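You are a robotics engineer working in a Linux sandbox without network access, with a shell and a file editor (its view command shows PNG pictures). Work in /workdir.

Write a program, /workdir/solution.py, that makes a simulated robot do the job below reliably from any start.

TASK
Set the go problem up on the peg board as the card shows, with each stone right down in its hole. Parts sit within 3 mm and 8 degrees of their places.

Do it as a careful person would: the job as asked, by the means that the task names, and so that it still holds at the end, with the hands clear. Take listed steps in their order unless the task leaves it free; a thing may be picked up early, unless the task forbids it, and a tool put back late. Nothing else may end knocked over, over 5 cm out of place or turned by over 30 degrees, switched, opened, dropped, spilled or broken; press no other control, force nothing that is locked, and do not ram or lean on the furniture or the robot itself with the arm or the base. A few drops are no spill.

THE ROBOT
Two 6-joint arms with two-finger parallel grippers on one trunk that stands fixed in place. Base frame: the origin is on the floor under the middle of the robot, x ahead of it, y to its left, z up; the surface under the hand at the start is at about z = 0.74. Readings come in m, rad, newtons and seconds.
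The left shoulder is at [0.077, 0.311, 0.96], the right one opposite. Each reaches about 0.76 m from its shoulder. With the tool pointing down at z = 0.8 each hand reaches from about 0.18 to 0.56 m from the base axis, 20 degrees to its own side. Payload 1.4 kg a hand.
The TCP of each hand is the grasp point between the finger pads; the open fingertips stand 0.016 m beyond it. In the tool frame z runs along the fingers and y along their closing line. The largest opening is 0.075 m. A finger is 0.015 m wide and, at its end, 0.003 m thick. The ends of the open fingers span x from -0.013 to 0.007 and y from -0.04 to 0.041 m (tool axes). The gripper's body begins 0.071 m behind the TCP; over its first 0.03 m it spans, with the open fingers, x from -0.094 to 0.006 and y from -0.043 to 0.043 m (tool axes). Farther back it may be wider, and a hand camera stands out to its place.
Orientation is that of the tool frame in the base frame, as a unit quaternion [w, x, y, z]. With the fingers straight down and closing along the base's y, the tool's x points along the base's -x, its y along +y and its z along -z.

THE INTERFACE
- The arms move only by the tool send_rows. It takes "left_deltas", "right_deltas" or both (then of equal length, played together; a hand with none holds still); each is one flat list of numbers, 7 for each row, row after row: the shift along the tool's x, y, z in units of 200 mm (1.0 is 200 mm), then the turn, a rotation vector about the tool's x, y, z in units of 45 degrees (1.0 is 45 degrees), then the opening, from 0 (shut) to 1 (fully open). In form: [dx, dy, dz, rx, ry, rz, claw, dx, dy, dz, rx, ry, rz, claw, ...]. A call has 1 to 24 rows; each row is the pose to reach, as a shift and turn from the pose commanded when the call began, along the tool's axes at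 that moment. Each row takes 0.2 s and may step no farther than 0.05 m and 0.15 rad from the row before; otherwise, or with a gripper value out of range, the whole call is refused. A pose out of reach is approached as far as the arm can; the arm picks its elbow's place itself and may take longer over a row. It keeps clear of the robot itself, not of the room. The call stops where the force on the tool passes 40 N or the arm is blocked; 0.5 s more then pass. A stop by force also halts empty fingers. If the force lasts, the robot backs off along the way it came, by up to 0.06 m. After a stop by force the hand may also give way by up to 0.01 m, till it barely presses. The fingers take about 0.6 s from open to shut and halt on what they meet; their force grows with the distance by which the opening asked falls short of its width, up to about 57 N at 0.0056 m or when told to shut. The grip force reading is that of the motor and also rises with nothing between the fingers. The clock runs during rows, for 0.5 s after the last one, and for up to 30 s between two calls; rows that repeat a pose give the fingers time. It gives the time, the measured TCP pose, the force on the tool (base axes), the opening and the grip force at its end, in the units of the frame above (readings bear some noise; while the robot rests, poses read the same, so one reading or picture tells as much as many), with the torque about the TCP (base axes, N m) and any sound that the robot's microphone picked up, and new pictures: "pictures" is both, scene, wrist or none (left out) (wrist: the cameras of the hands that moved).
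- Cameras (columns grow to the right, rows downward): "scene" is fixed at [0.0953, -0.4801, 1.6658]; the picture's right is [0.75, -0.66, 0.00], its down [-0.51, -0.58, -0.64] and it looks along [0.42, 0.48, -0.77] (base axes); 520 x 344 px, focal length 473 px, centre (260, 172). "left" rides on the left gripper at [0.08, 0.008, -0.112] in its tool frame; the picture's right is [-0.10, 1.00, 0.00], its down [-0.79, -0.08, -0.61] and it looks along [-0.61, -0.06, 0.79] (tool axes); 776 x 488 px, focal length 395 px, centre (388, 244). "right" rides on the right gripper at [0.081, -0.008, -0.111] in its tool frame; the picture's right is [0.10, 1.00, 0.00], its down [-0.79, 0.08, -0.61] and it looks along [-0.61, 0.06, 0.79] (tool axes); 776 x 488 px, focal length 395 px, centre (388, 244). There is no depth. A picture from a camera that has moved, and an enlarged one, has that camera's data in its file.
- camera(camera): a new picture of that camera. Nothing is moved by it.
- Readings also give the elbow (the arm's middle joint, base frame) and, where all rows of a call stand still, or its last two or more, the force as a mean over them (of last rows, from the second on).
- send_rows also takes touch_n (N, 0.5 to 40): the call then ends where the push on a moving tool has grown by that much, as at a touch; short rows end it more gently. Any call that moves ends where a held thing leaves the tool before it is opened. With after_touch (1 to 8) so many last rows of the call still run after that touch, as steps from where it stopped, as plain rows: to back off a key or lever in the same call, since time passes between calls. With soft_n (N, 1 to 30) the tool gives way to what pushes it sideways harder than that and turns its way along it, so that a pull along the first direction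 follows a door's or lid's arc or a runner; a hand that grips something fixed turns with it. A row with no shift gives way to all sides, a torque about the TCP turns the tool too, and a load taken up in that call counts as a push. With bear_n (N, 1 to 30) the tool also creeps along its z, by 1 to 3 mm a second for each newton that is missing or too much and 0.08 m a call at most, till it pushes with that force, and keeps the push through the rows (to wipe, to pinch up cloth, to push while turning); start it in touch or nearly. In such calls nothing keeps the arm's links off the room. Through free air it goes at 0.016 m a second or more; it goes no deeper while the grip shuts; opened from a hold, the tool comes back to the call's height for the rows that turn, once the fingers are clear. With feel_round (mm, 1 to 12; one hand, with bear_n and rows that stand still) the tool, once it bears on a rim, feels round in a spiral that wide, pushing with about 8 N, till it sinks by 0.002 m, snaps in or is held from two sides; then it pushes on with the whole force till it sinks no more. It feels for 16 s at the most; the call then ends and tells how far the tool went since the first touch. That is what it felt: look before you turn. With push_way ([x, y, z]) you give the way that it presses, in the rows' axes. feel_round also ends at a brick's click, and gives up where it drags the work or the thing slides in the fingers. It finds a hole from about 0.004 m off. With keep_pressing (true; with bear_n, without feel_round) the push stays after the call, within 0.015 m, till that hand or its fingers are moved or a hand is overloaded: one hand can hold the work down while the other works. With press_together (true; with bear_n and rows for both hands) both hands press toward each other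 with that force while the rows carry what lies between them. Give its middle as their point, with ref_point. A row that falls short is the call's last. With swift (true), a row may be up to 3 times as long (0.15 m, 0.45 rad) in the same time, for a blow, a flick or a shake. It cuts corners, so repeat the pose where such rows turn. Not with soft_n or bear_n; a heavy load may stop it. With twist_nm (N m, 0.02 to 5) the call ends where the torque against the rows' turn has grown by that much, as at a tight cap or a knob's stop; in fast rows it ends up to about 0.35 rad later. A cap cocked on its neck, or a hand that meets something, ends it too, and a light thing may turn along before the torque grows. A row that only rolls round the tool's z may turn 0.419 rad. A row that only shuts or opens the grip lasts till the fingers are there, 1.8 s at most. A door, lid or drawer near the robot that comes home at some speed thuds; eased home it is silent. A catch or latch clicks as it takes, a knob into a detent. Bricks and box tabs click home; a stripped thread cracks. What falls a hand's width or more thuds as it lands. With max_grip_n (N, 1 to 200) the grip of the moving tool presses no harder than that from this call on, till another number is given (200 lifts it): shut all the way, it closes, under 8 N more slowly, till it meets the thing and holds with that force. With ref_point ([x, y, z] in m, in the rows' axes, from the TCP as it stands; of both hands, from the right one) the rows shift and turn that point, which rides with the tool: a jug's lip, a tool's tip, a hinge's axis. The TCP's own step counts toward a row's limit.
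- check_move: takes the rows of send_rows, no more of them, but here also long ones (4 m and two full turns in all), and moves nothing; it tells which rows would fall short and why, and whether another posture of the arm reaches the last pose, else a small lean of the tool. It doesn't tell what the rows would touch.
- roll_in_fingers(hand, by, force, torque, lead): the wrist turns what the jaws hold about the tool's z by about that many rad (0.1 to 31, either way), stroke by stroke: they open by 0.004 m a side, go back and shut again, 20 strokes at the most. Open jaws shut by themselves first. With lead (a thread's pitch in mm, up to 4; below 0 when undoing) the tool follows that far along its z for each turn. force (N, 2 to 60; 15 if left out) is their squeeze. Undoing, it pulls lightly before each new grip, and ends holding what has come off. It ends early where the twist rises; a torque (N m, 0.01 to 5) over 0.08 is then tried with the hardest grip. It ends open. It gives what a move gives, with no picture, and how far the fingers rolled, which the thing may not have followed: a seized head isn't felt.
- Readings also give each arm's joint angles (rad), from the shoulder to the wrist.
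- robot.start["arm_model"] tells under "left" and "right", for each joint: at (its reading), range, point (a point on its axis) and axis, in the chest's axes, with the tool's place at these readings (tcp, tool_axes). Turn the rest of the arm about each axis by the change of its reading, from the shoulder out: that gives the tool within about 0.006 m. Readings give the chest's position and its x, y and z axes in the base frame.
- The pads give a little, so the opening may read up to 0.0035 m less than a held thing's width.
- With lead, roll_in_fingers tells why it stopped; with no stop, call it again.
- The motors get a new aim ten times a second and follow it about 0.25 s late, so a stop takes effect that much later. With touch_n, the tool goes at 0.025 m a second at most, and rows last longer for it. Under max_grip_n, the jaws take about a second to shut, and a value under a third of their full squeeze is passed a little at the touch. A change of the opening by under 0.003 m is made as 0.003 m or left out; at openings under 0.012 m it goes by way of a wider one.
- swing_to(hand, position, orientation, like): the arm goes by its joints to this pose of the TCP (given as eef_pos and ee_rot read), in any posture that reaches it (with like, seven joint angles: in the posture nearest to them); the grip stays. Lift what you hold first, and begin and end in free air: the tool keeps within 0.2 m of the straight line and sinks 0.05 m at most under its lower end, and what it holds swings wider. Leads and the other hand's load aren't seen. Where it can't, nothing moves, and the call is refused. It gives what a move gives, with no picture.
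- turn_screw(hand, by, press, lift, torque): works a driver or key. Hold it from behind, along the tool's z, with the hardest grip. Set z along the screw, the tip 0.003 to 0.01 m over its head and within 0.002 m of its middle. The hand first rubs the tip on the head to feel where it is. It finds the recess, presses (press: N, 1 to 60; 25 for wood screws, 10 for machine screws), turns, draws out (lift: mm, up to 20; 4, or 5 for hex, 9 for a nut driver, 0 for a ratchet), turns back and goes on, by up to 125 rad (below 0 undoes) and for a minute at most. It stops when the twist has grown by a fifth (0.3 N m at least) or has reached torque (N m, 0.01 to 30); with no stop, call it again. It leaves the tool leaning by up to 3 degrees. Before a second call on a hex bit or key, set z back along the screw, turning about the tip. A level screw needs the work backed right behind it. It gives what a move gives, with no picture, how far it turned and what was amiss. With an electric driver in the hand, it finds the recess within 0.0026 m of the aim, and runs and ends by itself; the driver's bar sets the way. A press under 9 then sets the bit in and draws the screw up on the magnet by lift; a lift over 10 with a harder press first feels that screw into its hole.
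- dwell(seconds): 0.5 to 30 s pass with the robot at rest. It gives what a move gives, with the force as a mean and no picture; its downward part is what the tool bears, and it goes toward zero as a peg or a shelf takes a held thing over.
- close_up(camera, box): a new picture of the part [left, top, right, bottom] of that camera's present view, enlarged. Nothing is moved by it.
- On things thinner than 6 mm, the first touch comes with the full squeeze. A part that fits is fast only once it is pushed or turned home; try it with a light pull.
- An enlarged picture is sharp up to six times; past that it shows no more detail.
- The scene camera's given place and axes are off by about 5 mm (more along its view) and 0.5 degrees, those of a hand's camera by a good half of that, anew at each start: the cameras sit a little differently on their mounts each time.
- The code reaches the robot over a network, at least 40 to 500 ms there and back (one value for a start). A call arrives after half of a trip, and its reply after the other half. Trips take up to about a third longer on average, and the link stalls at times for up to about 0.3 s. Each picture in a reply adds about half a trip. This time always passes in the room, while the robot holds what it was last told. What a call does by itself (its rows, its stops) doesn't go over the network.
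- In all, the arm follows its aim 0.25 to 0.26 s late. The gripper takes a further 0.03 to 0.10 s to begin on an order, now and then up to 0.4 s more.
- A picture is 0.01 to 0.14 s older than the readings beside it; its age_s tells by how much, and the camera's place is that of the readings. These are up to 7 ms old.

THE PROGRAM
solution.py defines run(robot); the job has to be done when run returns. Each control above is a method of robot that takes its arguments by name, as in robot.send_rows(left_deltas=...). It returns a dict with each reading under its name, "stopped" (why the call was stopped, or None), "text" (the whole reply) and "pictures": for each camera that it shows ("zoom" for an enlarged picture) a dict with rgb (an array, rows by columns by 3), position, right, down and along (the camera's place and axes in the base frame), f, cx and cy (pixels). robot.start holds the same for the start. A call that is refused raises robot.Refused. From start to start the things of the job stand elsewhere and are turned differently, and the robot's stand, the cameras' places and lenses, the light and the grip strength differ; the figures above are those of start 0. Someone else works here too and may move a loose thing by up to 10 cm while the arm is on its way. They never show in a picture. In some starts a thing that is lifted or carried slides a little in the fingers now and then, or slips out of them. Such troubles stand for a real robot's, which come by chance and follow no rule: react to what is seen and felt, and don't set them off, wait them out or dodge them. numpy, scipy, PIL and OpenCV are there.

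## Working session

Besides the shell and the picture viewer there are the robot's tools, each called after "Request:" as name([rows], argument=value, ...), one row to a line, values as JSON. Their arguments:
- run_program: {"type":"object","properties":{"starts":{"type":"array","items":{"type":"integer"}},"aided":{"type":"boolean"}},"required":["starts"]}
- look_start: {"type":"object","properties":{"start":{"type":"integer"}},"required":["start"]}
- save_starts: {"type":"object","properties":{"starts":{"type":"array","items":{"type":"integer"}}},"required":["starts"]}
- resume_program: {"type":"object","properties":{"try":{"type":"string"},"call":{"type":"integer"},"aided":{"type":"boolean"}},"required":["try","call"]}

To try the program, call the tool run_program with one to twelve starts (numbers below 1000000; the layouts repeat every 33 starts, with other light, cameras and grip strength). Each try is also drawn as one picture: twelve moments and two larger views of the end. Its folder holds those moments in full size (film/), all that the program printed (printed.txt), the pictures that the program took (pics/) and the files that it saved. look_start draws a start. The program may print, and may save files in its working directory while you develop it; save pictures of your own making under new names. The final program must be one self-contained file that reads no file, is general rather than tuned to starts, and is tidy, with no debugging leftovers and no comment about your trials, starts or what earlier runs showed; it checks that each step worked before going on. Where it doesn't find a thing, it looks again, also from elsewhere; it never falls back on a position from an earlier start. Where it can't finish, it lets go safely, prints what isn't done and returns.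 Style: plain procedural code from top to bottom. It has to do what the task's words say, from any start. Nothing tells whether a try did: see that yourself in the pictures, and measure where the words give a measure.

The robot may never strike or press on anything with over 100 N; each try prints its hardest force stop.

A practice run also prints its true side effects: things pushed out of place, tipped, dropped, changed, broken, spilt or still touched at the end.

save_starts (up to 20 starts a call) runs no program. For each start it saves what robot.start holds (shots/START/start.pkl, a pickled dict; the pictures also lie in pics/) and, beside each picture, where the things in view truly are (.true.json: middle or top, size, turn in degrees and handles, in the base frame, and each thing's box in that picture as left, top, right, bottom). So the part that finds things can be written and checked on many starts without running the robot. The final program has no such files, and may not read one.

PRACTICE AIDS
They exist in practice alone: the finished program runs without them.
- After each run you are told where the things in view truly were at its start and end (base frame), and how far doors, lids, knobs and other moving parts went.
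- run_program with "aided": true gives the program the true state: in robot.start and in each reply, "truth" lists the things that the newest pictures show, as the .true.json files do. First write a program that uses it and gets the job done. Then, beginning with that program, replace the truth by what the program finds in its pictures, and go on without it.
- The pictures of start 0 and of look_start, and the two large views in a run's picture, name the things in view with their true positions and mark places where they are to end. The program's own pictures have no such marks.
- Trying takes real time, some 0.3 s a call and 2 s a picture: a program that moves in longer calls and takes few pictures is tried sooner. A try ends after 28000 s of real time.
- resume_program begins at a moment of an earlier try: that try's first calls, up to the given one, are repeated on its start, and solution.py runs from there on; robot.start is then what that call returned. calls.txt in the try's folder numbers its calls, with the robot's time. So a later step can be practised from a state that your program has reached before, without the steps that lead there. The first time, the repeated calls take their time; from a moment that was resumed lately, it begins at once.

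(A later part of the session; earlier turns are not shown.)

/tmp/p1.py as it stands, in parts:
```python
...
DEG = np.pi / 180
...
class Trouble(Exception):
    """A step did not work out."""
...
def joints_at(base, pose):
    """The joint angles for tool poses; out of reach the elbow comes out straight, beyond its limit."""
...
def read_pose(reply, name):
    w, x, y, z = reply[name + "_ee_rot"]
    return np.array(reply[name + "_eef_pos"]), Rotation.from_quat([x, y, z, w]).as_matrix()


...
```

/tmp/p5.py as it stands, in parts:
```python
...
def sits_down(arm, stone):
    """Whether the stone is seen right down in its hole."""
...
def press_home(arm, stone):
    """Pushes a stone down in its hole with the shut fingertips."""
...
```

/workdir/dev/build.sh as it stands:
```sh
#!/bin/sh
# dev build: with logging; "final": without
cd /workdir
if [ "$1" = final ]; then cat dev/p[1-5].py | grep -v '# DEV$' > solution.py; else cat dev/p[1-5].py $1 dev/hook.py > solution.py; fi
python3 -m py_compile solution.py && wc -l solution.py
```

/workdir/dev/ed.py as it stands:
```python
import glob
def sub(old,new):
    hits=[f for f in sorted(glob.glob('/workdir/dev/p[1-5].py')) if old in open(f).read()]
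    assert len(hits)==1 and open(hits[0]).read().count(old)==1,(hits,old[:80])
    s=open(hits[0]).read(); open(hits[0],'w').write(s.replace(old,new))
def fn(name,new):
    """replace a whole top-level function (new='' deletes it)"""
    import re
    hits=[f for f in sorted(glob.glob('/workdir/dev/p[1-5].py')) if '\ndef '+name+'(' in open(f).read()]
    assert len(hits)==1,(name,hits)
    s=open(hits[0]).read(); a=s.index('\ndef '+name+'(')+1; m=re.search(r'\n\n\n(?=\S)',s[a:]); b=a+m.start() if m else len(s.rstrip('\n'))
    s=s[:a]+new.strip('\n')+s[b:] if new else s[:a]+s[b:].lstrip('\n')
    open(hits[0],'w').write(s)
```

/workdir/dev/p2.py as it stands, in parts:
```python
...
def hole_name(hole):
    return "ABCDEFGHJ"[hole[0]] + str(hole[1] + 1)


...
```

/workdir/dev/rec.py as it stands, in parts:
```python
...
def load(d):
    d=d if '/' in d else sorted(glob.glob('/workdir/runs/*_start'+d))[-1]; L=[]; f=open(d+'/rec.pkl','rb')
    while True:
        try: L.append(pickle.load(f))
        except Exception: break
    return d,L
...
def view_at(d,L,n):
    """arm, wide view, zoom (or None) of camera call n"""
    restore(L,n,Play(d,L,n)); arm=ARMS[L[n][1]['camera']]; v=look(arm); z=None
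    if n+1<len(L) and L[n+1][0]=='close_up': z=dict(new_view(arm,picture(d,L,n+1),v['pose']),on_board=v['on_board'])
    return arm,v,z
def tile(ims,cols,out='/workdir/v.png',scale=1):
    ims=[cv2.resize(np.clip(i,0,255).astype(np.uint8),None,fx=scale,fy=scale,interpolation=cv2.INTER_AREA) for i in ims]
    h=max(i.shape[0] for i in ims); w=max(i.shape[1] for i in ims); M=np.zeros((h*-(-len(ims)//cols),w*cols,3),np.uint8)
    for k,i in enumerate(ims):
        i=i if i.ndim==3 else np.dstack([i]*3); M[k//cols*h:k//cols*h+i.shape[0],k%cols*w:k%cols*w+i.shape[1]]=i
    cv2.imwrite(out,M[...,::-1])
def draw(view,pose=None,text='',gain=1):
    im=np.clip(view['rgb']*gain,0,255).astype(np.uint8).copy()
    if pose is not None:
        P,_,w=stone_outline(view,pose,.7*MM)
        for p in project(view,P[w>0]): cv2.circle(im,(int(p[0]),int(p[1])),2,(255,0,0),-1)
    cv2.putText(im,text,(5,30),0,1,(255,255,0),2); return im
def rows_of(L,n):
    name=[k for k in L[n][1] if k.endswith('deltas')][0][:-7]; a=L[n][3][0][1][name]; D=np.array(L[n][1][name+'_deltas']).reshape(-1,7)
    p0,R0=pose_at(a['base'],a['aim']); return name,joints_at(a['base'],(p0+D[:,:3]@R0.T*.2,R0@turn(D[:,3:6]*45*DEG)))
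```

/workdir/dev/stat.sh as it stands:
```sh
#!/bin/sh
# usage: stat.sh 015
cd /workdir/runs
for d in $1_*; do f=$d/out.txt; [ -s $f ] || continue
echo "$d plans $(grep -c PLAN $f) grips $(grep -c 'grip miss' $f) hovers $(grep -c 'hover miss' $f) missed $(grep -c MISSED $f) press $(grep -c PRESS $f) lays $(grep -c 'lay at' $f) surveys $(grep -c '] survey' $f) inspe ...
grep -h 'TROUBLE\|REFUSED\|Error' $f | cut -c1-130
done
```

View /workdir/v.png

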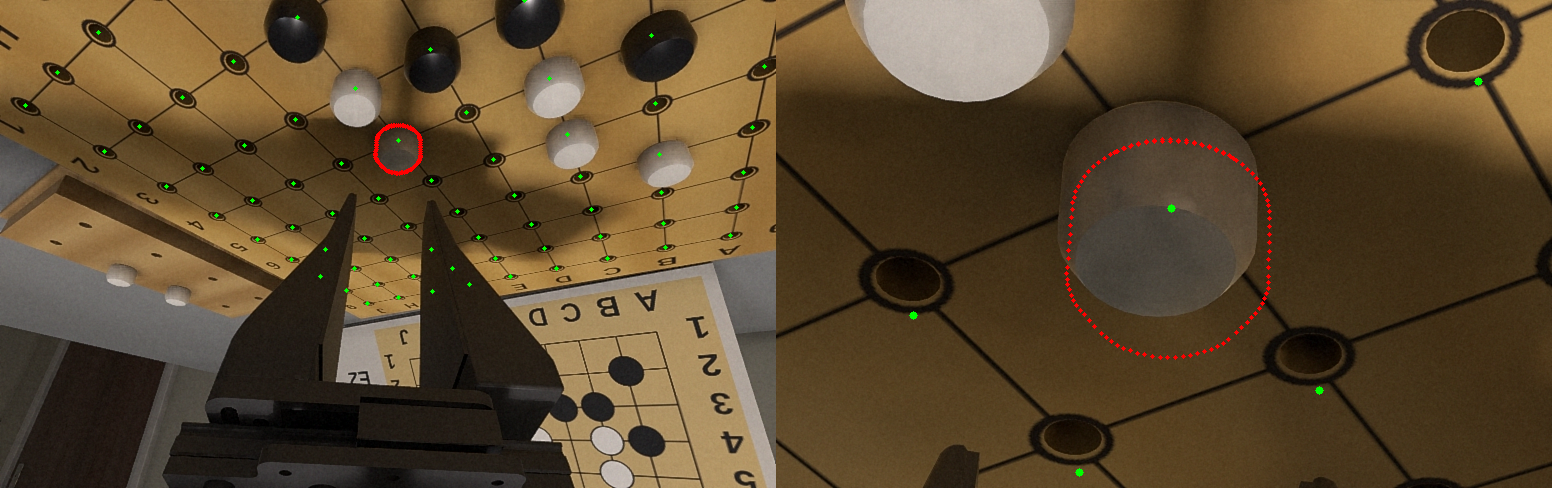

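```bash
cd /workdir; cat > /tmp/e1.py <<'E'
exec(open('/workdir/dev/ed.py').read())
fn('check_seat','''
def check_seat(arm, stone):
    """Makes sure that the stone sits right down in its hole; it is pressed if a second look also finds that it does not."""
    for attempt in range(4):
        if attempt > 1:
            press_home(arm, stone)
        if sits_down(arm, stone):
            stone["checked"] = True
            return
    raise Trouble(f"the stone at {hole_name(stone['hole'])} is not right down")
''')
E
python3 /tmp/e1.py; dev/build.sh; (while true; do free -m | awk '/Mem/{print $3}'; sleep 5; done > /tmp/mem.log 2>&1 &) 
```

```text
1795 solution.py
```

Request:
run_program(starts=[151,153,154,155,156,157,166,169,174])

```text
start 151: the program ran to its end; ended at 1031 s after 620 calls; force stops 0; side effects: none; picture: runs/017_start151/film.png
truly, at the start (base frame, m): go board middle [0.523, -0.018, 0.75], turned -92.0 degrees; black go stone middle [0.439, 0.27, 0.762], turned 89.0 degrees; black go stone middle [0.438, 0.226, 0.762], turned 89.0 degrees; black go stone middle [0.483, 0.269, 0.762], turned 89.0 degrees; black go stone middle [0.482, 0.225, 0.762], turned 89.0 degrees; black go stone middle [0.527, 0.268, 0.762], turned 89.0 degrees; black go stone middle [0.526, 0.224, 0.762], turned 89.0 degrees; white go stone middle [0.443, -0.263, 0.762], turned 105.0 degrees; white go stone middle [0.454, -0.306, 0.762], turned 105.0 degrees; white go stone middle [0.442, -0.206, 0.749], turned -5.0 degrees; white go stone middle [0.497, -0.294, 0.762], turned 105.0 degrees; white go stone middle [0.529, -0.203, 0.75], turned -138.0 degrees; white go stone middle [0.539, -0.282, 0.762], turned 105.0 degrees; white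 go stone middle [0.57, -0.228, 0.762], turned 105.0 degrees; black stone rack middle [0.505, 0.246, 0.75], turned -91.0 degrees; white stone rack middle [0.512, -0.267, 0.75], turned -75.0 degrees
truly, at the end (base frame, m): go board middle [0.523, -0.018, 0.75], turned -92.0 degrees; white go stone middle [0.461, -0.076, 0.761], turned 28.0 degrees; white go stone middle [0.432, -0.044, 0.761], turned 141.0 degrees; white stone rack middle [0.512, -0.267, 0.75], turned -75.0 degrees; black stone rack middle [0.504, 0.247, 0.75], turned -92.0 degrees
the problem is set up

start 153: the program ran to its end; ended at 1097 s after 632 calls; force stops 0; side effects: none; picture: runs/017_start153/film.png
truly, at the start (base frame, m): go board middle [0.513, -0.018, 0.75], turned -90.0 degrees; black go stone middle [0.48, 0.256, 0.762], turned 87.0 degrees; black go stone middle [0.477, 0.212, 0.762], turned 87.0 degrees; black go stone middle [0.524, 0.253, 0.762], turned 87.0 degrees; black go stone middle [0.521, 0.209, 0.762], turned 87.0 degrees; black go stone middle [0.568, 0.251, 0.762], turned 87.0 degrees; black go stone middle [0.565, 0.207, 0.762], turned 87.0 degrees; white go stone middle [0.455, -0.246, 0.762], turned 95.0 degrees; white go stone middle [0.459, -0.289, 0.762], turned 95.0 degrees; white go stone middle [0.518, -0.203, 0.752], turned -24.0 degrees; white go stone middle [0.503, -0.286, 0.762], turned 95.0 degrees; white go stone middle [0.543, -0.238, 0.762], turned 95.0 degrees; white go stone middle [0.547, -0.282, 0.762], turned 95.0 degrees; white go stone middle [0.622, -0.228, 0.752], turned -83.0 degrees; white stone rack middle [0.523, -0.262, 0.75], turned -85.0 degrees; black stone rack middle [0.545, 0.23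, 0.75], turned -93.0 degrees
truly, at the end (base frame, m): go board middle [0.513, -0.018, 0.75], turned -90.0 degrees; black go stone middle [0.454, 0.013, 0.761], turned -91.0 degrees; black go stone middle [0.484, 0.073, 0.761], turned -124.0 degrees; black go stone middle [0.393, -0.017, 0.761], turned 20.0 degrees; black go stone middle [0.454, 0.043, 0.761], turned -4.0 degrees; black go stone middle [0.423, -0.017, 0.761], turned 102.0 degrees; black go stone middle [0.424, 0.073, 0.761], turned -169.0 degrees; white go stone middle [0.484, 0.043, 0.761], turned 94.0 degrees; white go stone middle [0.483, -0.017, 0.761], turned -18.0 degrees; white go stone middle [0.544, 0.072, 0.761], turned -87.0 degrees; white go stone middle [0.423, -0.047, 0.761], turned 103.0 degrees; white go stone middle [0.514, 0.043, 0.761], turned 170.0 degrees; white go stone middle [0.453, -0.017, 0.761], turned 43.0 degrees; white go stone middle [0.453, -0.077, 0.761], turned -33.0 degrees; white stone rack middle [0.523, -0.261, 0.75], turned -85.0 degrees; black stone rack middle [0.544, 0.23, 0.75], turned -93.0 degrees
a white stone is not where it was
the problem is set up

start 154: the program ran to its end; ended at 2037 s after 1037 calls; force stops 1, the hardest at 45 N; side effects: none; picture: runs/017_start154/film.png
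truly, at the start (base frame, m): go board middle [0.56, 0.09, 0.75], turned -88.0 degrees; black go stone middle [0.504, 0.34, 0.762], turned 89.0 degrees; black go stone middle [0.503, 0.296, 0.762], turned 89.0 degrees; black go stone middle [0.54, 0.371, 0.752], turned 72.0 degrees; black go stone middle [0.547, 0.295, 0.762], turned 89.0 degrees; black go stone middle [0.592, 0.338, 0.762], turned 89.0 degrees; black go stone middle [0.591, 0.294, 0.762], turned 89.0 degrees; white go stone middle [0.495, -0.145, 0.762], turned 94.0 degrees; white go stone middle [0.498, -0.189, 0.762], turned 94.0 degrees; white go stone middle [0.539, -0.141, 0.762], turned 94.0 degrees; white go stone middle [0.542, -0.185, 0.762], turned 94.0 degrees; white go stone middle [0.583, -0.138, 0.762], turned 94.0 degrees; white go stone middle [0.586, -0.182, 0.762], turned 94.0 degrees; white go stone middle [0.627, -0.135, 0.762], turned 94.0 degrees; black stone rack middle [0.569, 0.316, 0.75], turned -91.0 degrees; white stone rack middle [0.563, -0.162, 0.75], turned -86.0 degrees
truly, at the end (base frame, m): go board middle [0.558, 0.094, 0.75], turned -89.0 degrees; black go stone middle [0.437, 0.092, 0.761], turned 158.0 degrees; black go stone middle [0.526, 0.184, 0.761], turned -80.0 degrees; black go stone middle [0.466, 0.182, 0.761], turned -106.0 degrees; black go stone middle [0.497, 0.153, 0.761], turned 90.0 degrees; black go stone middle [0.468, 0.093, 0.761], turned 52.0 degrees; black go stone middle [0.497, 0.123, 0.761], turned 1.0 degrees; white go stone middle [0.586, 0.184, 0.761], turned 149.0 degrees; white go stone middle [0.468, 0.063, 0.761], turned 121.0 degrees; white go stone middle [0.527, 0.154, 0.761], turned 52.0 degrees; white go stone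 middle [0.528, 0.094, 0.761], turned 48.0 degrees; white go stone middle [0.499, 0.033, 0.761], turned 69.0 degrees; white go stone middle [0.498, 0.093, 0.761], turned 152.0 degrees; white go stone middle [0.556, 0.154, 0.761], turned -36.0 degrees; black stone rack middle [0.57, 0.317, 0.75], turned -92.0 degrees
he left arm stopped: it could not go on
the left arm stopped: it could not go on
the left arm stopped: it could not go on
the left arm stopped: it could not go on
the left arm stopped: it could not go on
the left arm stopped: it could not go on
the left arm stopped: it could not go on
the left arm stopped: it could not go on
the left arm stopped: it could not go on
the left arm stopped: it could not go on
the left arm stopped: it could not go on
the left arm stopped: it could not go on
the left arm stopped: it could not go on
the left arm stopped: it could not go on
the left arm stopped: it could not go on
the left arm stopped: it could not go on
the left arm stopped: it could not go on
the left arm stopped: it could not go on
the left arm stopped: it could not go on
the left arm stopped: it could not go on
the left arm stopped: it could not go on
the left arm stopped: it could not go on
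the left arm stopped: it could not go on
the left arm stopped: it could not go on
the left arm stopped: it could not go on
the left arm stopped: it could not go on
the left arm stopped: it could not go on
the left arm stopped: it could not go on
the left arm stopped: it could not go on
the left arm stopped: it could not go on
the left arm stopped: it could not go on
the left arm stopped: it could not go on
the left arm stopped: it could not go on
the left arm stopped: it could not go on
the left arm stopped: it could not go on
the left arm stopped: it could not go on
the left arm stopped: it could not go on
the left arm stopped: it could not go on
the left arm stopped: it could not go on
the left arm stopped: it could not go on
the left arm stopped: it could not go on
the left arm stopped: it could not go on
the left arm stopped: it could not go on
the left arm stopped: it could not go on
the left arm stopped: it could not go on
the left arm stopped: it could not go on
the left arm stopped: it could not go on
the left arm stopped: it could not go on
the left arm stopped: it could not go on
the left arm stopped: it could not go on
the left arm stopped: it could not go on
the left arm stopped: it could not go on
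the left arm stopped: it could not go on
the left arm stopped: it could not go on
the left arm stopped: it could not go on
the left arm stopped: stopped in row 15 (left hand): the force on the tool passed its limit at 45 N (the readings are from after the stop); the commanded pose is now the measured one
the left arm stopped: it could not go on
the problem is set up

start 155: the program ran to its end; ended at 994 s after 574 calls; force stops 0; side effects: none; picture: runs/017_start155/film.png
truly, at the start (base frame, m): go board middle [0.573, -0.08, 0.75], turned -86.0 degrees; black go stone middle [0.484, 0.21, 0.762], turned 96.0 degrees; black go stone middle [0.489, 0.166, 0.762], turned 96.0 degrees; black go stone middle [0.528, 0.215, 0.762], turned 96.0 degrees; black go stone middle [0.532, 0.171, 0.762], turned 96.0 degrees; black go stone middle [0.571, 0.219, 0.762], turned 96.0 degrees; black go stone middle [0.568, 0.138, 0.752], turned 110.0 degrees; white go stone middle [0.506, -0.288, 0.762], turned 90.0 degrees; white go stone middle [0.506, -0.332, 0.762], turned 90.0 degrees; white go stone middle [0.55, -0.288, 0.762], turned 90.0 degrees; white go stone middle [0.55, -0.332, 0.762], turned 90.0 degrees; white go stone middle [0.594, -0.288, 0.762], turned 90.0 degrees; white go stone middle [0.594, -0.332, 0.762], turned 90.0 degrees; white go stone middle [0.638, -0.288, 0.762], turned 90.0 degrees; white stone rack middle [0.572, -0.31, 0.75], turned -90.0 degrees; black stone rack middle [0.552, 0.195, 0.75], turned -84.0 degrees
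truly, at the end (base frame, m): go board middle [0.573, -0.08, 0.75], turned -86.0 degrees; black go stone middle [0.511, -0.054, 0.761], turned 116.0 degrees; black go stone middle [0.537, 0.007, 0.761], turned 145.0 degrees; black go stone middle [0.483, -0.087, 0.761], turned 137.0 degrees; black go stone middle [0.509, -0.025, 0.761], turned 138.0 degrees; black go stone middle [0.453, -0.089, 0.761], turned 56.0 degrees; black go stone middle [0.477, 0.003, 0.761], turned 167.0 degrees; white go stone middle [0.596, 0.012, 0.761], turned -161.0 degrees; white go stone middle [0.543, -0.082, 0.761], turned 42.0 degrees; white go stone middle [0.538, -0.022, 0.761], turned 117.0 degrees; white go stone middle [0.485, -0.116, 0.761], turned 11.0 degrees; white go stone middle [0.568, -0.02, 0.761], turned 101.0 degrees; white go stone middle [0.518, -0.144, 0.761], turned 42.0 degrees; white go stone middle [0.513, -0.084, 0.761], turned -168.0 degrees; white stone rack middle [0.572, -0.31, 0.75], turned -90.0 degrees
the problem is set up

start 156: the program ran to its end; ended at 1004 s after 583 calls; force stops 0; side effects: none; picture: runs/017_start156/film.png
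truly, at the start (base frame, m): go board middle [0.484, -0.105, 0.75], turned -90.0 degrees; black go stone middle [0.503, 0.174, 0.762], turned 92.0 degrees; black go stone middle [0.504, 0.13, 0.762], turned 92.0 degrees; black go stone middle [0.547, 0.175, 0.762], turned 92.0 degrees; black go stone middle [0.549, 0.078, 0.752], turned 5.0 degrees; black go stone middle [0.591, 0.177, 0.762], turned 92.0 degrees; black go stone middle [0.592, 0.133, 0.762], turned 92.0 degrees; white go stone middle [0.427, -0.337, 0.762], turned 95.0 degrees; white go stone middle [0.431, -0.381, 0.762], turned 95.0 degrees; white go stone middle [0.471, -0.333, 0.762], turned 95.0 degrees; white go stone middle [0.475, -0.377, 0.762], turned 95.0 degrees; white go stone middle [0.515, -0.329, 0.762], turned 95.0 degrees; white go stone middle [0.519, -0.373, 0.762], turned 95.0 degrees; white go stone middle [0.559, -0.325, 0.762], turned 95.0 degrees; white stone rack middle [0.495, -0.353, 0.75], turned -85.0 degrees
truly, at the end (base frame, m): go board middle [0.484, -0.105, 0.75], turned -90.0 degrees; black go stone middle [0.424, -0.046, 0.761], turned 16.0 degrees; black go stone middle [0.454, -0.016, 0.761], turned 53.0 degrees; black go stone middle [0.365, -0.106, 0.761], turned 74.0 degrees; black go stone middle [0.394, -0.016, 0.761], turned -52.0 degrees; black go stone middle [0.394, -0.106, 0.761], turned 61.0 degrees; black go stone middle [0.425, -0.076, 0.761], turned 38.0 degrees; white go stone middle [0.514, -0.015, 0.761], turned 140.0 degrees; white go stone middle [0.454, -0.105, 0.761], turned -154.0 degrees; white go stone middle [0.454, -0.045, 0.761], turned 72.0 degrees; white go stone middle [0.394, -0.136, 0.761], turned 131.0 degrees; white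 go stone middle [0.484, -0.045, 0.761], turned 102.0 degrees; white go stone middle [0.424, -0.165, 0.761], turned 133.0 degrees; white go stone middle [0.424, -0.106, 0.761], turned 72.0 degrees; white stone rack middle [0.493, -0.353, 0.75], turned -85.0 degrees
the problem is set up

start 157: the program ran to its end; ended at 1249 s after 673 calls; force stops 0; side effects: none; picture: runs/017_start157/film.png
truly, at the start (base frame, m): go board middle [0.535, -0.003, 0.75], turned -88.0 degrees; black go stone middle [0.443, 0.253, 0.762], turned 106.0 degrees; black go stone middle [0.455, 0.211, 0.762], turned 106.0 degrees; black go stone middle [0.485, 0.265, 0.762], turned 106.0 degrees; black go stone middle [0.497, 0.223, 0.762], turned 106.0 degrees; black go stone middle [0.528, 0.277, 0.762], turned 106.0 degrees; black go stone middle [0.54, 0.235, 0.762], turned 106.0 degrees; white go stone middle [0.468, -0.24, 0.762], turned 93.0 degrees; white go stone middle [0.492, -0.319, 0.752], turned -44.0 degrees; white go stone middle [0.531, -0.175, 0.752], turned -15.0 degrees; white go stone middle [0.514, -0.281, 0.762], turned 93.0 degrees; white go stone middle [0.556, -0.235, 0.762], turned 93.0 degrees; white go stone middle [0.558, -0.279, 0.762], turned 93.0 degrees; white go stone middle [0.6, -0.232, 0.762], turned 93.0 degrees; black stone rack middle [0.513, 0.25, 0.75], turned -74.0 degrees; white stone rack middle [0.535, -0.258, 0.75], turned -87.0 degrees
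truly, at the end (base frame, m): go board middle [0.535, -0.003, 0.75], turned -88.0 degrees; black go stone middle [0.474, 0.026, 0.761], turned 41.0 degrees; black go stone middle [0.443, 0.085, 0.761], turned 93.0 degrees; black go stone middle [0.415, -0.006, 0.761], turned 174.0 degrees; black go stone middle [0.502, 0.087, 0.761], turned 39.0 degrees; black go stone middle [0.445, -0.005, 0.761], turned -172.0 degrees; black go stone middle [0.474, 0.056, 0.761], turned 113.0 degrees; white go stone middle [0.533, 0.058, 0.761], turned 49.0 degrees; white go stone middle [0.503, 0.056, 0.761], turned -94.0 degrees; white go stone middle [0.562, 0.088, 0.761], turned 144.0 degrees; white go stone middle [0.446, -0.035, 0.761], turned 154.0 degrees; white go stone middle [0.475, -0.004, 0.761], turned 34.0 degrees; white go stone middle [0.477, -0.064, 0.761], turned 110.0 degrees; white go stone middle [0.505, -0.003, 0.761], turned 101.0 degrees; black stone rack middle [0.513, 0.251, 0.75], turned -74.0 degrees; white stone rack middle [0.535, -0.258, 0.75], turned -87.0 degrees
the problem is set up

start 166: the program ran to its end; ended at 938 s after 526 calls; force stops 0; side effects: none; picture: runs/017_start166/film.png
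truly, at the start (base frame, m): go board middle [0.522, 0.033, 0.75], turned -95.0 degrees; black go stone middle [0.433, 0.319, 0.752], turned -149.0 degrees; black go stone middle [0.469, 0.246, 0.762], turned 95.0 degrees; black go stone middle [0.509, 0.293, 0.762], turned 95.0 degrees; black go stone middle [0.513, 0.249, 0.762], turned 95.0 degrees; black go stone middle [0.553, 0.297, 0.762], turned 95.0 degrees; black go stone middle [0.557, 0.253, 0.762], turned 95.0 degrees; white go stone middle [0.457, -0.195, 0.762], turned 95.0 degrees; white go stone middle [0.461, -0.239, 0.762], turned 95.0 degrees; white go stone middle [0.501, -0.192, 0.762], turned 95.0 degrees; white go stone middle [0.505, -0.235, 0.762], turned 95.0 degrees; white go stone middle [0.545, -0.188, 0.762], turned 95.0 degrees; white go stone middle [0.549, -0.232, 0.762], turned 95.0 degrees; white go stone middle [0.589, -0.184, 0.762], turned 95.0 degrees; white stone rack middle [0.525, -0.212, 0.75], turned -85.0 degrees; black stone rack middle [0.533, 0.273, 0.75], turned -85.0 degrees
truly, at the end (base frame, m): go board middle [0.522, 0.033, 0.75], turned -95.0 degrees; black go stone middle [0.44, 0.13, 0.761], turned -166.0 degrees; black go stone middle [0.5, 0.125, 0.761], turned 41.0 degrees; black go stone middle [0.402, 0.044, 0.761], turned 7.0 degrees; black go stone middle [0.468, 0.098, 0.761], turned 161.0 degrees; black go stone middle [0.433, 0.041, 0.761], turned 161.0 degrees; black go stone middle [0.465, 0.068, 0.761], turned 20.0 degrees; white go stone middle [0.56, 0.12, 0.761], turned 87.0 degrees; white go stone middle [0.492, 0.036, 0.761], turned 57.0 degrees; white go stone middle [0.497, 0.096, 0.761], turned 72.0 degrees; white go stone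 middle [0.43, 0.011, 0.761], turned 96.0 degrees; white go stone middle [0.527, 0.093, 0.761], turned 133.0 degrees; white go stone middle [0.457, -0.021, 0.761], turned 140.0 degrees; white go stone middle [0.462, 0.039, 0.761], turned 113.0 degrees; black stone rack middle [0.532, 0.274, 0.75], turned -85.0 degrees; white stone rack middle [0.525, -0.212, 0.75], turned -85.0 degrees
the problem is set up

start 169: the program ran to its end; ended at 933 s after 549 calls; force stops 0; side effects: none; picture: runs/017_start169/film.png
truly, at the start (base frame, m): go board middle [0.525, -0.079, 0.75], turned -88.0 degrees; black go stone middle [0.489, 0.225, 0.752], turned 147.0 degrees; black go stone middle [0.511, 0.149, 0.762], turned 96.0 degrees; black go stone middle [0.551, 0.198, 0.762], turned 96.0 degrees; black go stone middle [0.555, 0.154, 0.762], turned 96.0 degrees; black go stone middle [0.594, 0.202, 0.762], turned 96.0 degrees; black go stone middle [0.577, 0.119, 0.752], turned -163.0 degrees; white go stone middle [0.506, -0.345, 0.762], turned 96.0 degrees; white go stone middle [0.55, -0.34, 0.762], turned 96.0 degrees; white go stone middle [0.589, -0.292, 0.762], turned 96.0 degrees; white go stone middle [0.594, -0.335, 0.762], turned 96.0 degrees; white go stone middle [0.633, -0.287, 0.762], turned 96.0 degrees; black stone rack middle [0.575, 0.178, 0.75], turned -84.0 degrees; white stone rack middle [0.57, -0.316, 0.75], turned -84.0 degrees
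truly, at the end (base frame, m): go board middle [0.525, -0.079, 0.75], turned -88.0 degrees; black go stone middle [0.433, 0.009, 0.761], turned 104.0 degrees; black go stone middle [0.464, -0.021, 0.761], turned 98.0 degrees; black go stone middle [0.405, -0.082, 0.761], turned 37.0 degrees; black go stone middle [0.464, -0.05, 0.761], turned 100.0 degrees; black go stone middle [0.435, -0.081, 0.761], turned 62.0 degrees; black go stone middle [0.493, 0.01, 0.761], turned -175.0 degrees; white go stone middle [0.553, 0.012, 0.761], turned -142.0 degrees; white go stone middle [0.495, -0.079, 0.761], turned 122.0 degrees; white go stone middle [0.493, -0.019, 0.761], turned -116.0 degrees; white go stone middle [0.436, -0.111, 0.761], turned 78.0 degrees; white go stone middle [0.523, -0.019, 0.761], turned 152.0 degrees; white go stone middle [0.467, -0.14, 0.761], turned 76.0 degrees; white go stone middle [0.465, -0.08, 0.761], turned 106.0 degrees; white stone rack middle [0.57, -0.316, 0.75], turned -83.0 degrees
the problem is set up

start 174: the program ran to its end; ended at 883 s after 524 calls; force stops 0; side effects: none; picture: runs/017_start174/film.png
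truly, at the start (base frame, m): go board middle [0.533, -0.039, 0.75], turned -89.0 degrees; black go stone middle [0.448, 0.251, 0.762], turned 93.0 degrees; black go stone middle [0.45, 0.207, 0.762], turned 93.0 degrees; black go stone middle [0.492, 0.253, 0.762], turned 93.0 degrees; black go stone middle [0.494, 0.209, 0.762], turned 93.0 degrees; black go stone middle [0.536, 0.256, 0.762], turned 93.0 degrees; black go stone middle [0.538, 0.212, 0.762], turned 93.0 degrees; white go stone middle [0.454, -0.237, 0.762], turned 90.0 degrees; white go stone middle [0.433, -0.315, 0.752], turned -72.0 degrees; white go stone middle [0.498, -0.237, 0.762], turned 90.0 degrees; white go stone middle [0.498, -0.281, 0.762], turned 90.0 degrees; white go stone middle [0.542, -0.237, 0.762], turned 90.0 degrees; white go stone middle [0.542, -0.281, 0.762], turned 90.0 degrees; white go stone middle [0.586, -0.236, 0.762], turned 90.0 degrees; black stone rack middle [0.515, 0.233, 0.75], turned -87.0 degrees; white stone rack middle [0.52, -0.259, 0.75], turned -90.0 degrees
truly, at the end (base frame, m): go board middle [0.533, -0.039, 0.75], turned -89.0 degrees; black go stone middle [0.472, -0.01, 0.761], turned 58.0 degrees; black go stone middle [0.501, 0.051, 0.761], turned 169.0 degrees; black go stone middle [0.413, -0.042, 0.761], turned -9.0 degrees; black go stone middle [0.471, 0.019, 0.761], turned 103.0 degrees; black go stone middle [0.443, -0.041, 0.761], turned 28.0 degrees; black go stone middle [0.441, 0.049, 0.761], turned 42.0 degrees; white go stone middle [0.501, 0.021, 0.761], turned 145.0 degrees; white go stone middle [0.56, 0.051, 0.761], turned -105.0 degrees; white go stone middle [0.531, 0.021, 0.761], turned 144.0 degrees; white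 go stone middle [0.443, -0.071, 0.761], turned 62.0 degrees; white go stone middle [0.473, -0.041, 0.761], turned 70.0 degrees; white go stone middle [0.474, -0.1, 0.761], turned 130.0 degrees; white go stone middle [0.503, -0.039, 0.761], turned 160.0 degrees; white stone rack middle [0.52, -0.259, 0.75], turned -90.0 degrees; black stone rack middle [0.515, 0.235, 0.751], turned -86.0 degrees
the problem is set up
```

```bash
cd /workdir; sort -n /tmp/mem.log | tail -1; dev/stat.sh 017 | uniq -c | cut -c1-190; grep -n 'SHORT' runs/017_start154/out.txt | head -8 | cut -c1-250; grep -n -B14 -m1 'SHORT' runs/017_start154/out.txt | cut -c1-220
```

```text
3142
      1 017_start151 plans 15 grips 18 hovers 36 missed 0 press 0 lays 2 surveys 2 inspects 4 notexact 0 troubles 0 seat 0.7 0.8 
      1 017_start153 plans 14 grips 15 hovers 35 missed 0 press 0 lays 0 surveys 3 inspects 3 notexact 0 troubles 1 seat 0.6 0.7 
      1 [316 #158] TROUBLE a white stone is not where it was
      1 017_start154 plans 16 grips 21 hovers 40 missed 0 press 0 lays 4 surveys 4 inspects 2 notexact 1 troubles 69 seat 0.7 0.9 
      1 [634 #323] TROUBLE the left arm stopped: it could not go on
      1 [640 #326] TROUBLE in recover the left arm stopped: it could not go on
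      1 [646 #329] TROUBLE in recover the left arm stopped: it could not go on
      1 [652 #332] TROUBLE in recover the left arm stopped: it could not go on
      1 [658 #335] TROUBLE in recover the left arm stopped: it could not go on
      1 [664 #339] TROUBLE in recover the left arm stopped: it could not go on
      1 [669 #342] TROUBLE the left arm stopped: it could not go on
      1 [675 #346] TROUBLE in recover the left arm stopped: it could not go on
      1 [685 #351] TROUBLE the left arm stopped: it could not go on
      1 [692 #355] TROUBLE in recover the left arm stopped: it could not go on
      1 [700 #359] TROUBLE in recover the left arm stopped: it could not go on
      1 [707 #363] TROUBLE in recover the left arm stopped: it could not go on
      1 [714 #367] TROUBLE in recover the left arm stopped: it could not go on
      1 [722 #371] TROUBLE in recover the left arm stopped: it could not go on
      1 [727 #374] TROUBLE the left arm stopped: it could not go on
      1 [734 #378] TROUBLE in recover the left arm stopped: it could not go on
      1 [742 #382] TROUBLE in recover the left arm stopped: it could not go on
      1 [750 #386] TROUBLE in recover the left arm stopped: it could not go on
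      1 [757 #390] TROUBLE in recover the left arm stopped: it could not go on
      1 [764 #394] TROUBLE in recover the left arm stopped: it could not go on
      1 [769 #397] TROUBLE the left arm stopped: it could not go on
      1 [777 #401] TROUBLE in recover the left arm stopped: it could not go on
      1 [784 #405] TROUBLE in recover the left arm stopped: it could not go on
      1 [791 #409] TROUBLE in recover the left arm stopped: it could not go on
      1 [798 #413] TROUBLE in recover the left arm stopped: it could not go on
      1 [806 #417] TROUBLE in recover the left arm stopped: it could not go on
      1 [811 #420] TROUBLE the left arm stopped: it could not go on
      1 [818 #424] TROUBLE in recover the left arm stopped: it could not go on
      1 [825 #428] TROUBLE in recover the left arm stopped: it could not go on
      1 [832 #432] TROUBLE in recover the left arm stopped: it could not go on
      1 [840 #436] TROUBLE in recover the left arm stopped: it could not go on
      1 [846 #440] TROUBLE in recover the left arm stopped: it could not go on
      1 [852 #443] TROUBLE the left arm stopped: it could not go on
      1 [859 #447] TROUBLE in recover the left arm stopped: it could not go on
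      1 [867 #451] TROUBLE in recover the left arm stopped: it could not go on
      1 [874 #455] TROUBLE in recover the left arm stopped: it could not go on
      1 [881 #459] TROUBLE in recover the left arm stopped: it could not go on
      1 [888 #463] TROUBLE in recover the left arm stopped: it could not go on
      1 [893 #466] TROUBLE the left arm stopped: it could not go on
      1 [900 #470] TROUBLE in recover the left arm stopped: it could not go on
      1 [908 #474] TROUBLE in recover the left arm stopped: it could not go on
      1 [915 #478] TROUBLE in recover the left arm stopped: it could not go on
      1 [922 #482] TROUBLE in recover the left arm stopped: it could not go on
      1 [929 #486] TROUBLE in recover the left arm stopped: it could not go on
      1 [934 #489] TROUBLE the left arm stopped: it could not go on
      1 [941 #493] TROUBLE in recover the left arm stopped: it could not go on
      1 [948 #497] TROUBLE in recover the left arm stopped: it could not go on
      1 [955 #501] TROUBLE in recover the left arm stopped: it could not go on
      1 [962 #505] TROUBLE in recover the left arm stopped: it could not go on
      1 [970 #509] TROUBLE in recover the left arm stopped: it could not go on
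      1 [974 #512] TROUBLE the left arm stopped: it could not go on
      1 [981 #516] TROUBLE in recover the left arm stopped: it could not go on
      1 [988 #520] TROUBLE in recover the left arm stopped: it could not go on
      1 [995 #524] TROUBLE in recover the left arm stopped: it could not go on
      1 [1002 #528] TROUBLE in recover the left arm stopped: it could not go on
      1 [1009 #532] TROUBLE in recover the left arm stopped: it could not go on
      1 [1014 #535] TROUBLE the left arm stopped: it could not go on
      1 [1020 #539] TROUBLE in recover the left arm stopped: it could not go on
      1 [1026 #543] TROUBLE in recover the left arm stopped: it could not go on
      1 [1032 #547] TROUBLE in recover the left arm stopped: it could not go on
      1 [1038 #551] TROUBLE in recover the left arm stopped: it could not go on
      1 [1045 #556] TROUBLE the left arm stopped: it could not go on
      1 [1052 #561] TROUBLE the left arm stopped: it could not go on
      1 [1059 #566] TROUBLE the left arm stopped: it could not go on
      1 [1066 #571] TROUBLE the left arm stopped: it could not go on
      1 [1073 #576] TROUBLE the left arm stopped: it could not go on
      1 [1080 #581] TROUBLE the left arm stopped: it could not go on
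      1 [1342 #698] TROUBLE the left arm stopped: stopped in row 15 (left hand): the force on the tool passed its limit at 45 N (the readi
      1 [1349 #702] TROUBLE in recover the left arm stopped: it could not go on
      1 017_start155 plans 13 grips 19 hovers 35 missed 0 press 0 lays 0 surveys 2 inspects 3 notexact 0 troubles 0 seat 0.7 1.1 
      1 017_start156 plans 15 grips 17 hovers 29 missed 0 press 0 lays 2 surveys 2 inspects 3 notexact 0 troubles 0 seat 0.7 0.8 
      1 017_start157 plans 15 grips 19 hovers 42 missed 0 press 0 lays 2 surveys 2 inspects 5 notexact 0 troubles 0 seat 0.7 1.0 
      1 017_start166 plans 14 grips 16 hovers 32 missed 0 press 0 lays 0 surveys 2 inspects 1 notexact 0 troubles 0 seat 0.6 0.8 
      1 017_start169 plans 13 grips 16 hovers 39 missed 0 press 0 lays 0 surveys 2 inspects 2 notexact 0 troubles 0 seat 0.7 0.7 
      1 017_start174 plans 13 grips 14 hovers 30 missed 0 press 0 lays 0 surveys 2 inspects 1 notexact 0 troubles 0 seat 0.8 0.8 
137:[632 #321] SHORT None [] [ -0.041  -2.253  -1.597 -10.169  -0.507   0.066]
140:[638 #324] SHORT None [] [  0.046  -1.883  -0.884 -13.258  -0.156   0.054]
143:[644 #327] SHORT None [] [ -0.017  -2.341  -0.018 -13.186   0.014  -0.015]
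146:[650 #330] SHORT None [] [  0.015  -2.935   0.803 -12.528  -0.101   0.12 ]
149:[655 #333] SHORT None [] [  0.06   -2.574  -0.206 -10.828  -0.122   0.051]
151:[662 #337] SHORT None [] [ 0.08  -1.434 -0.77  -8.28  -0.096  0.26 ]
154:[667 #340] SHORT None [] [ 0.046 -1.417 -0.715 -8.171 -0.044  0.049]
156:[673 #344] SHORT None [] [-0.028 -2.111  0.511 -8.569 -0.03   0.007]
123-[593 #302] held black match 0.59 size 82 at [ 1.297 -0.004 14.905] lean [22.933  0.168] gap 16.4  pics/346_zoom.png
124-[593 #302] hover miss [0.24  0.081 4.571] tilt 0.8 trim [-0.161 -0.054  0.591 -0.675 -0.283  0.289]
125-[597 #303] sink 11.6 short -0.2 F [-0.2 -0.3  1.3]
126-[599 #304] sink 5.8 short 1.5 F [-2.2  0.6  5.4]
127-[602 #308] refind black match 0.55 size 85 off [0.286 0.495 0.229] dz 0.2 axis 0.0 B pics/352_zoom.png
128-[602 #308] seat off [0.256 0.262 0.   ] 0.4
129-[602 #308] stones wR wR wR wR wR wR bB2 bB4 bC3 bD3 bE1 wB6 bE2 racks 2
130-[602 #308] PLAN white [ 0.533 -0.131  0.766] tilt 0 -> C4 left cost 1.17 lean [37.5  0. ] gap 26
131-[608 #311] refind white match 0.52 size 111 off [ 0.956 -5.193  5.709] dz 5.7 axis 0.0 - pics/356_zoom.png
132-[614 #314] refind white match 0.44 size 117 off [ 0.206 -0.44   1.019] dz 5.0 axis 0.0 - pics/359_zoom.png
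133-[614 #314] grip miss [-1.324 -0.512  3.848] z -2.3 lag [ 0.066  0.809 -0.285]
134-[624 #319] refind white match 0.46 size 117 off [-1.826 -0.681  0.801] dz 4.3 axis 0.0 - pics/364_zoom.png
135-[624 #319] grip miss [ 0.248 -1.063  1.622] z -1.4 lag [ 0.287 -0.489 -0.085]
136-[627 #320] shut gap 16.2 expect [ 1.897 -1.035 16.404] [38.079  0.229]
137:[632 #321] SHORT None [] [ -0.041  -2.253  -1.597 -10.169  -0.507   0.066]
```

```bash
cd /workdir; cat > /tmp/e4.py <<'E'
exec(open('/workdir/dev/rec.py').read())
d,L=load('/workdir/runs/017_start154')
for n in list(range(309,345)):
    r=L[n][2]
    if L[n][0] in('send_rows','swing_to'):
        s=''
        if L[n][0]=='send_rows':
            name,q=rows_of(L,n); s='%s rows %d aim %s'%(name,len(q),(q[-1]/DEG).round(1))
        else: s=L[n][1]['hand']
        a=L[n][3][0][1]['left']
        print(n,L[n][0],s,'read',(joints_at(a['base'],read_pose(r,'left'))/DEG).round(1),r['left_eef_pos'],'F',r['left_force'],'gap',r['left_opening'],L[n][3][1][-4:-1])
print(L[321][2]['text'])
print('joint_error',L[321][3][0][1]['left']['joint_error']/DEG)
ims=[]
for n in (310,313,318):
    while L[n][0]!='camera': n-=1
    arm,v,z=view_at(d,L,n); ims+=[draw(v,None,str(n)),draw(z)]
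tile(ims,2,scale=.7)
E
python3 /tmp/e4.py | cut -c1-260; ls runs/017_start154/film
```

```text
309 send_rows left rows 17 aim [-43.5  70.3  37.5  30.7   1.9   6.6] read [-43.5  70.3  37.7  31.1   1.5   6.2] [0.527, -0.1438, 0.8198] F [5.4, -4.6, -0.8] gap 0.0264 ['set_problem_up', 'pick', 'travel']
312 send_rows left rows 15 aim [-43.9  76.   32.3  29.9   2.3   6.8] read [-44.   76.7  30.4  31.5   2.2   6.7] [0.5317, -0.154, 0.7966] F [2.2, -2.6, 0.6] gap 0.0264 ['set_problem_up', 'pick', 'come_down']
315 send_rows left rows 5 aim [-43.9  75.1  29.8  35.    2.3   6.8] read [-43.9  74.5  31.2  34.1   2.    6.7] [0.5275, -0.1489, 0.8102] F [2.4, -1.8, 0.0] gap 0.0264 ['set_problem_up', 'pick', 'move']
316 send_rows left rows 20 aim [-43.9  78.8  29.8  34.7   2.2   6.8] read [-44.   77.3  29.5  34.6   1.4   6.7] [0.5233, -0.149, 0.7898] F [-4.8, 4.8, 15.7] gap 0.0264 ['set_problem_up', 'pick', 'come_down']
317 send_rows left rows 8 aim [-43.9  79.   26.6  32.5   2.2   6.8] read [-44.   78.8  26.8  32.3   1.9   6.8] [0.5345, -0.1582, 0.7955] F [-4.1, 4.4, 0.1] gap 0.0264 ['set_problem_up', 'pick', 'come_down']
320 send_rows left rows 4 aim [-43.9  79.   26.6  32.5   2.2   6.8] read [-44.   78.3  28.   31.4   1.8   6.6] [0.5352, -0.158, 0.7957] F [3.7, -4.3, 2.9] gap 0.0162 ['run', 'set_problem_up', 'pick']
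321 send_rows left rows 20 aim [-43.9  81.3  29.8  42.5   2.2   6.8] read [-44.   79.   28.2  32.4   1.7   6.8] [0.53, -0.1539, 0.7839] F [-4.0, 2.2, 27.2] gap 0.0162 ['set_problem_up', 'pick', 'move']
322 swing_to left read [-43.9  78.5  27.6  31.5   1.8   6.8] [0.5356, -0.1583, 0.7956] F [-5.6, 4.9, 8.3] gap 0.0162 ['pick', 'move', 'send']
323 swing_to right read [-43.9  79.2  26.5  32.    1.7   6.9] [0.5357, -0.1585, 0.7938] F [-5.5, 4.5, 5.3] gap 0.0162 ['pick', 'move', 'send']
324 send_rows left rows 12 aim [-44.   80.4  29.8  45.7   1.7   6.8] read [-43.9  78.5  28.9  32.4   1.5   6.9] [0.5288, -0.1527, 0.7842] F [-0.2, -0.7, 18.2] gap 0.0162 ['lay_down', 'travel', 'move']
325 swing_to left read [-44.   78.6  27.9  31.8   1.9   7. ] [0.5336, -0.1565, 0.7917] F [2.8, -2.2, 4.7] gap 0.0162 ['travel', 'move', 'send']
326 swing_to right read [-44.   78.2  28.5  31.2   1.8   6.9] [0.5343, -0.1576, 0.794] F [2.8, -3.2, 6.9] gap 0.0162 ['travel', 'move', 'send']
327 send_rows left rows 12 aim [-43.9  80.3  29.8  46.1   1.5   6.9] read [-43.9  78.   29.8  32.9   1.5   6.9] [0.5261, -0.1503, 0.7835] F [-1.0, 0.4, 19.7] gap 0.0162 ['lay_down', 'travel', 'move']
328 swing_to left read [-44.   77.4  29.7  31.9   1.8   7. ] [0.5302, -0.1542, 0.7924] F [2.6, -3.0, 6.9] gap 0.0162 ['travel', 'move', 'send']
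329 swing_to right read [-44.   77.3  29.9  31.7   1.7   7. ] [0.5305, -0.1549, 0.7934] F [-5.0, 5.4, 4.5] gap 0.0162 ['travel', 'move', 'send']
330 send_rows left rows 12 aim [-43.9  80.2  29.8  47.1   1.5   6.9] read [-43.9  77.2  30.6  34.6   1.4   7. ] [0.5208, -0.1455, 0.7834] F [2.2, -1.5, 21.1] gap 0.016 ['lay_down', 'travel', 'move']
331 swing_to left read [-44.   76.8  30.   33.7   1.7   7.1] [0.526, -0.1503, 0.7934] F [3.5, -2.2, 9.2] gap 0.016 ['travel', 'move', 'send']
332 swing_to right read [-44.   76.6  30.5  33.3   1.6   7.1] [0.5258, -0.1503, 0.7932] F [3.8, -1.8, 7.7] gap 0.016 ['travel', 'move', 'send']
333 send_rows left rows 12 aim [-43.9  79.8  29.8  49.2   1.4   7. ] read [-43.9  77.2  29.6  38.3   1.3   7. ] [0.5136, -0.1382, 0.7827] F [0.3, -2.1, 23.3] gap 0.016 ['lay_down', 'travel', 'move']
334 swing_to left read [-43.8  76.7  29.3  37.5   1.5   7.1] [0.5184, -0.142, 0.792] F [-1.5, 0.8, 7.7] gap 0.016 ['travel', 'move', 'send']
335 swing_to right read [-43.8  76.7  29.1  37.6   1.5   7.1] [0.5185, -0.142, 0.7923] F [-2.4, 2.1, 7.2] gap 0.016 ['travel', 'move', 'send']
336 send_rows left rows 3 aim [-43.9  77.2  29.6  38.3   1.3   7. ] read [-43.9  76.3  30.1  36.8   1.4   7.1] [0.5184, -0.1425, 0.7923] F [2.9, -2.9, 8.4] gap 0.022 ['set_problem_up', 'recover', 'let_go']
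337 send_rows left rows 9 aim [-43.9  78.3  29.8  48.1   1.3   7. ] read [-43.8  76.8  29.   39.9   1.2   7.3] [0.5121, -0.1362, 0.7876] F [1.9, -2.3, 16.4] gap 0.022 ['recover', 'let_go', 'move']
338 swing_to left read [-43.7  76.4  28.7  39.    1.3   7.3] [0.5174, -0.1393, 0.7959] F [-1.6, 1.2, 4.8] gap 0.0222 ['let_go', 'move', 'send']
339 swing_to right read [-43.7  76.7  28.5  39.3   1.2   7.2] [0.5162, -0.1383, 0.7931] F [-5.1, 4.3, 3.4] gap 0.0222 ['let_go', 'move', 'send']
340 send_rows left rows 7 aim [-43.8  78.1  29.8  48.8   1.2   7.3] read [-43.7  76.7  29.1  40.6   1.2   7.4] [0.5104, -0.1341, 0.7875] F [2.4, -2.3, 15.5] gap 0.022 ['park', 'travel', 'move']
341 swing_to left read [-43.7  76.7  28.3  39.9   1.2   7.4] [0.5149, -0.1376, 0.7936] F [-4.9, 4.8, 1.5] gap 0.022 ['travel', 'move', 'send']
342 swing_to right read [-43.8  77.2  27.3  40.7   1.4   7.4] [0.5146, -0.1375, 0.7931] F [-5.4, 5.5, 2.7] gap 0.022 ['travel', 'move', 'send']
343 send_rows left rows 3 aim [-43.7  76.7  29.1  40.6   1.2   7.4] read [-43.7  76.4  29.   39.9   1.3   7.4] [0.514, -0.1362, 0.7928] F [4.2, -4.2, 5.1] gap 0.0272 ['set_problem_up', 'recover', 'let_go']
344 send_rows left rows 10 aim [-43.7  78.1  29.8  49.6   1.2   7.4] read [-43.8  76.   30.3  41.    1.1   7.4] [0.5069, -0.1313, 0.7872] F [2.3, -1.8, 16.2] gap 0.0272 ['recover', 'let_go', 'move']
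time_s: 631.9
left_eef_pos: [0.53, -0.1539, 0.7839]
left_ee_rot: [0.318, 0.294, 0.891, -0.136]
left_force: [-4.0, 2.2, 27.2]
left_wrist_torque: [0.03, 0.05, 0.03]
left_opening: 0.0162
left_grasp_force: 51.9
left_joint angles: [0.768, 1.37, 0.0, 0.51, 0.555, 1.599, 0.119]
left_elbow: [0.2611, 0.1059, 1.0128]
right_eef_pos: [0.2722, -0.4301, 1.0081]
right_ee_rot: [0.043, 0.273, 0.961, -0.013]
right_force: [-0.3, 0.6, -0.5]
right_wrist_torque: [0.03, 0.03, 0.03]
right_opening: 0.0138
right_grasp_force: 0.2
right_joint angles: [-0.55, 0.0, 0.0, 1.703, 1.347, 1.573, 0.003]
right_elbow: [0.0771, -0.3102, 1.2241]
left joints allow a turn about the tool's z of: [2.094, -1.92]
chest position: [-0.0004, 0.0002, 0.96]
chest axes: [[1.0, 0.0, 0.0005], [0.0, 1.0, -0.0002], [-0.0005, 0.0002, 1.0]]
joint_error [ 0.944  0.194  0.324  3.517 -0.377 -4.534]
00_0s.png
01_56s.png
02_108s.png
03_180s.png
04_304s.png
05_464s.png
06_751s.png
07_927s.png
08_1143s.png
09_1414s.png
10_1739s.png
11_2037s.png
```

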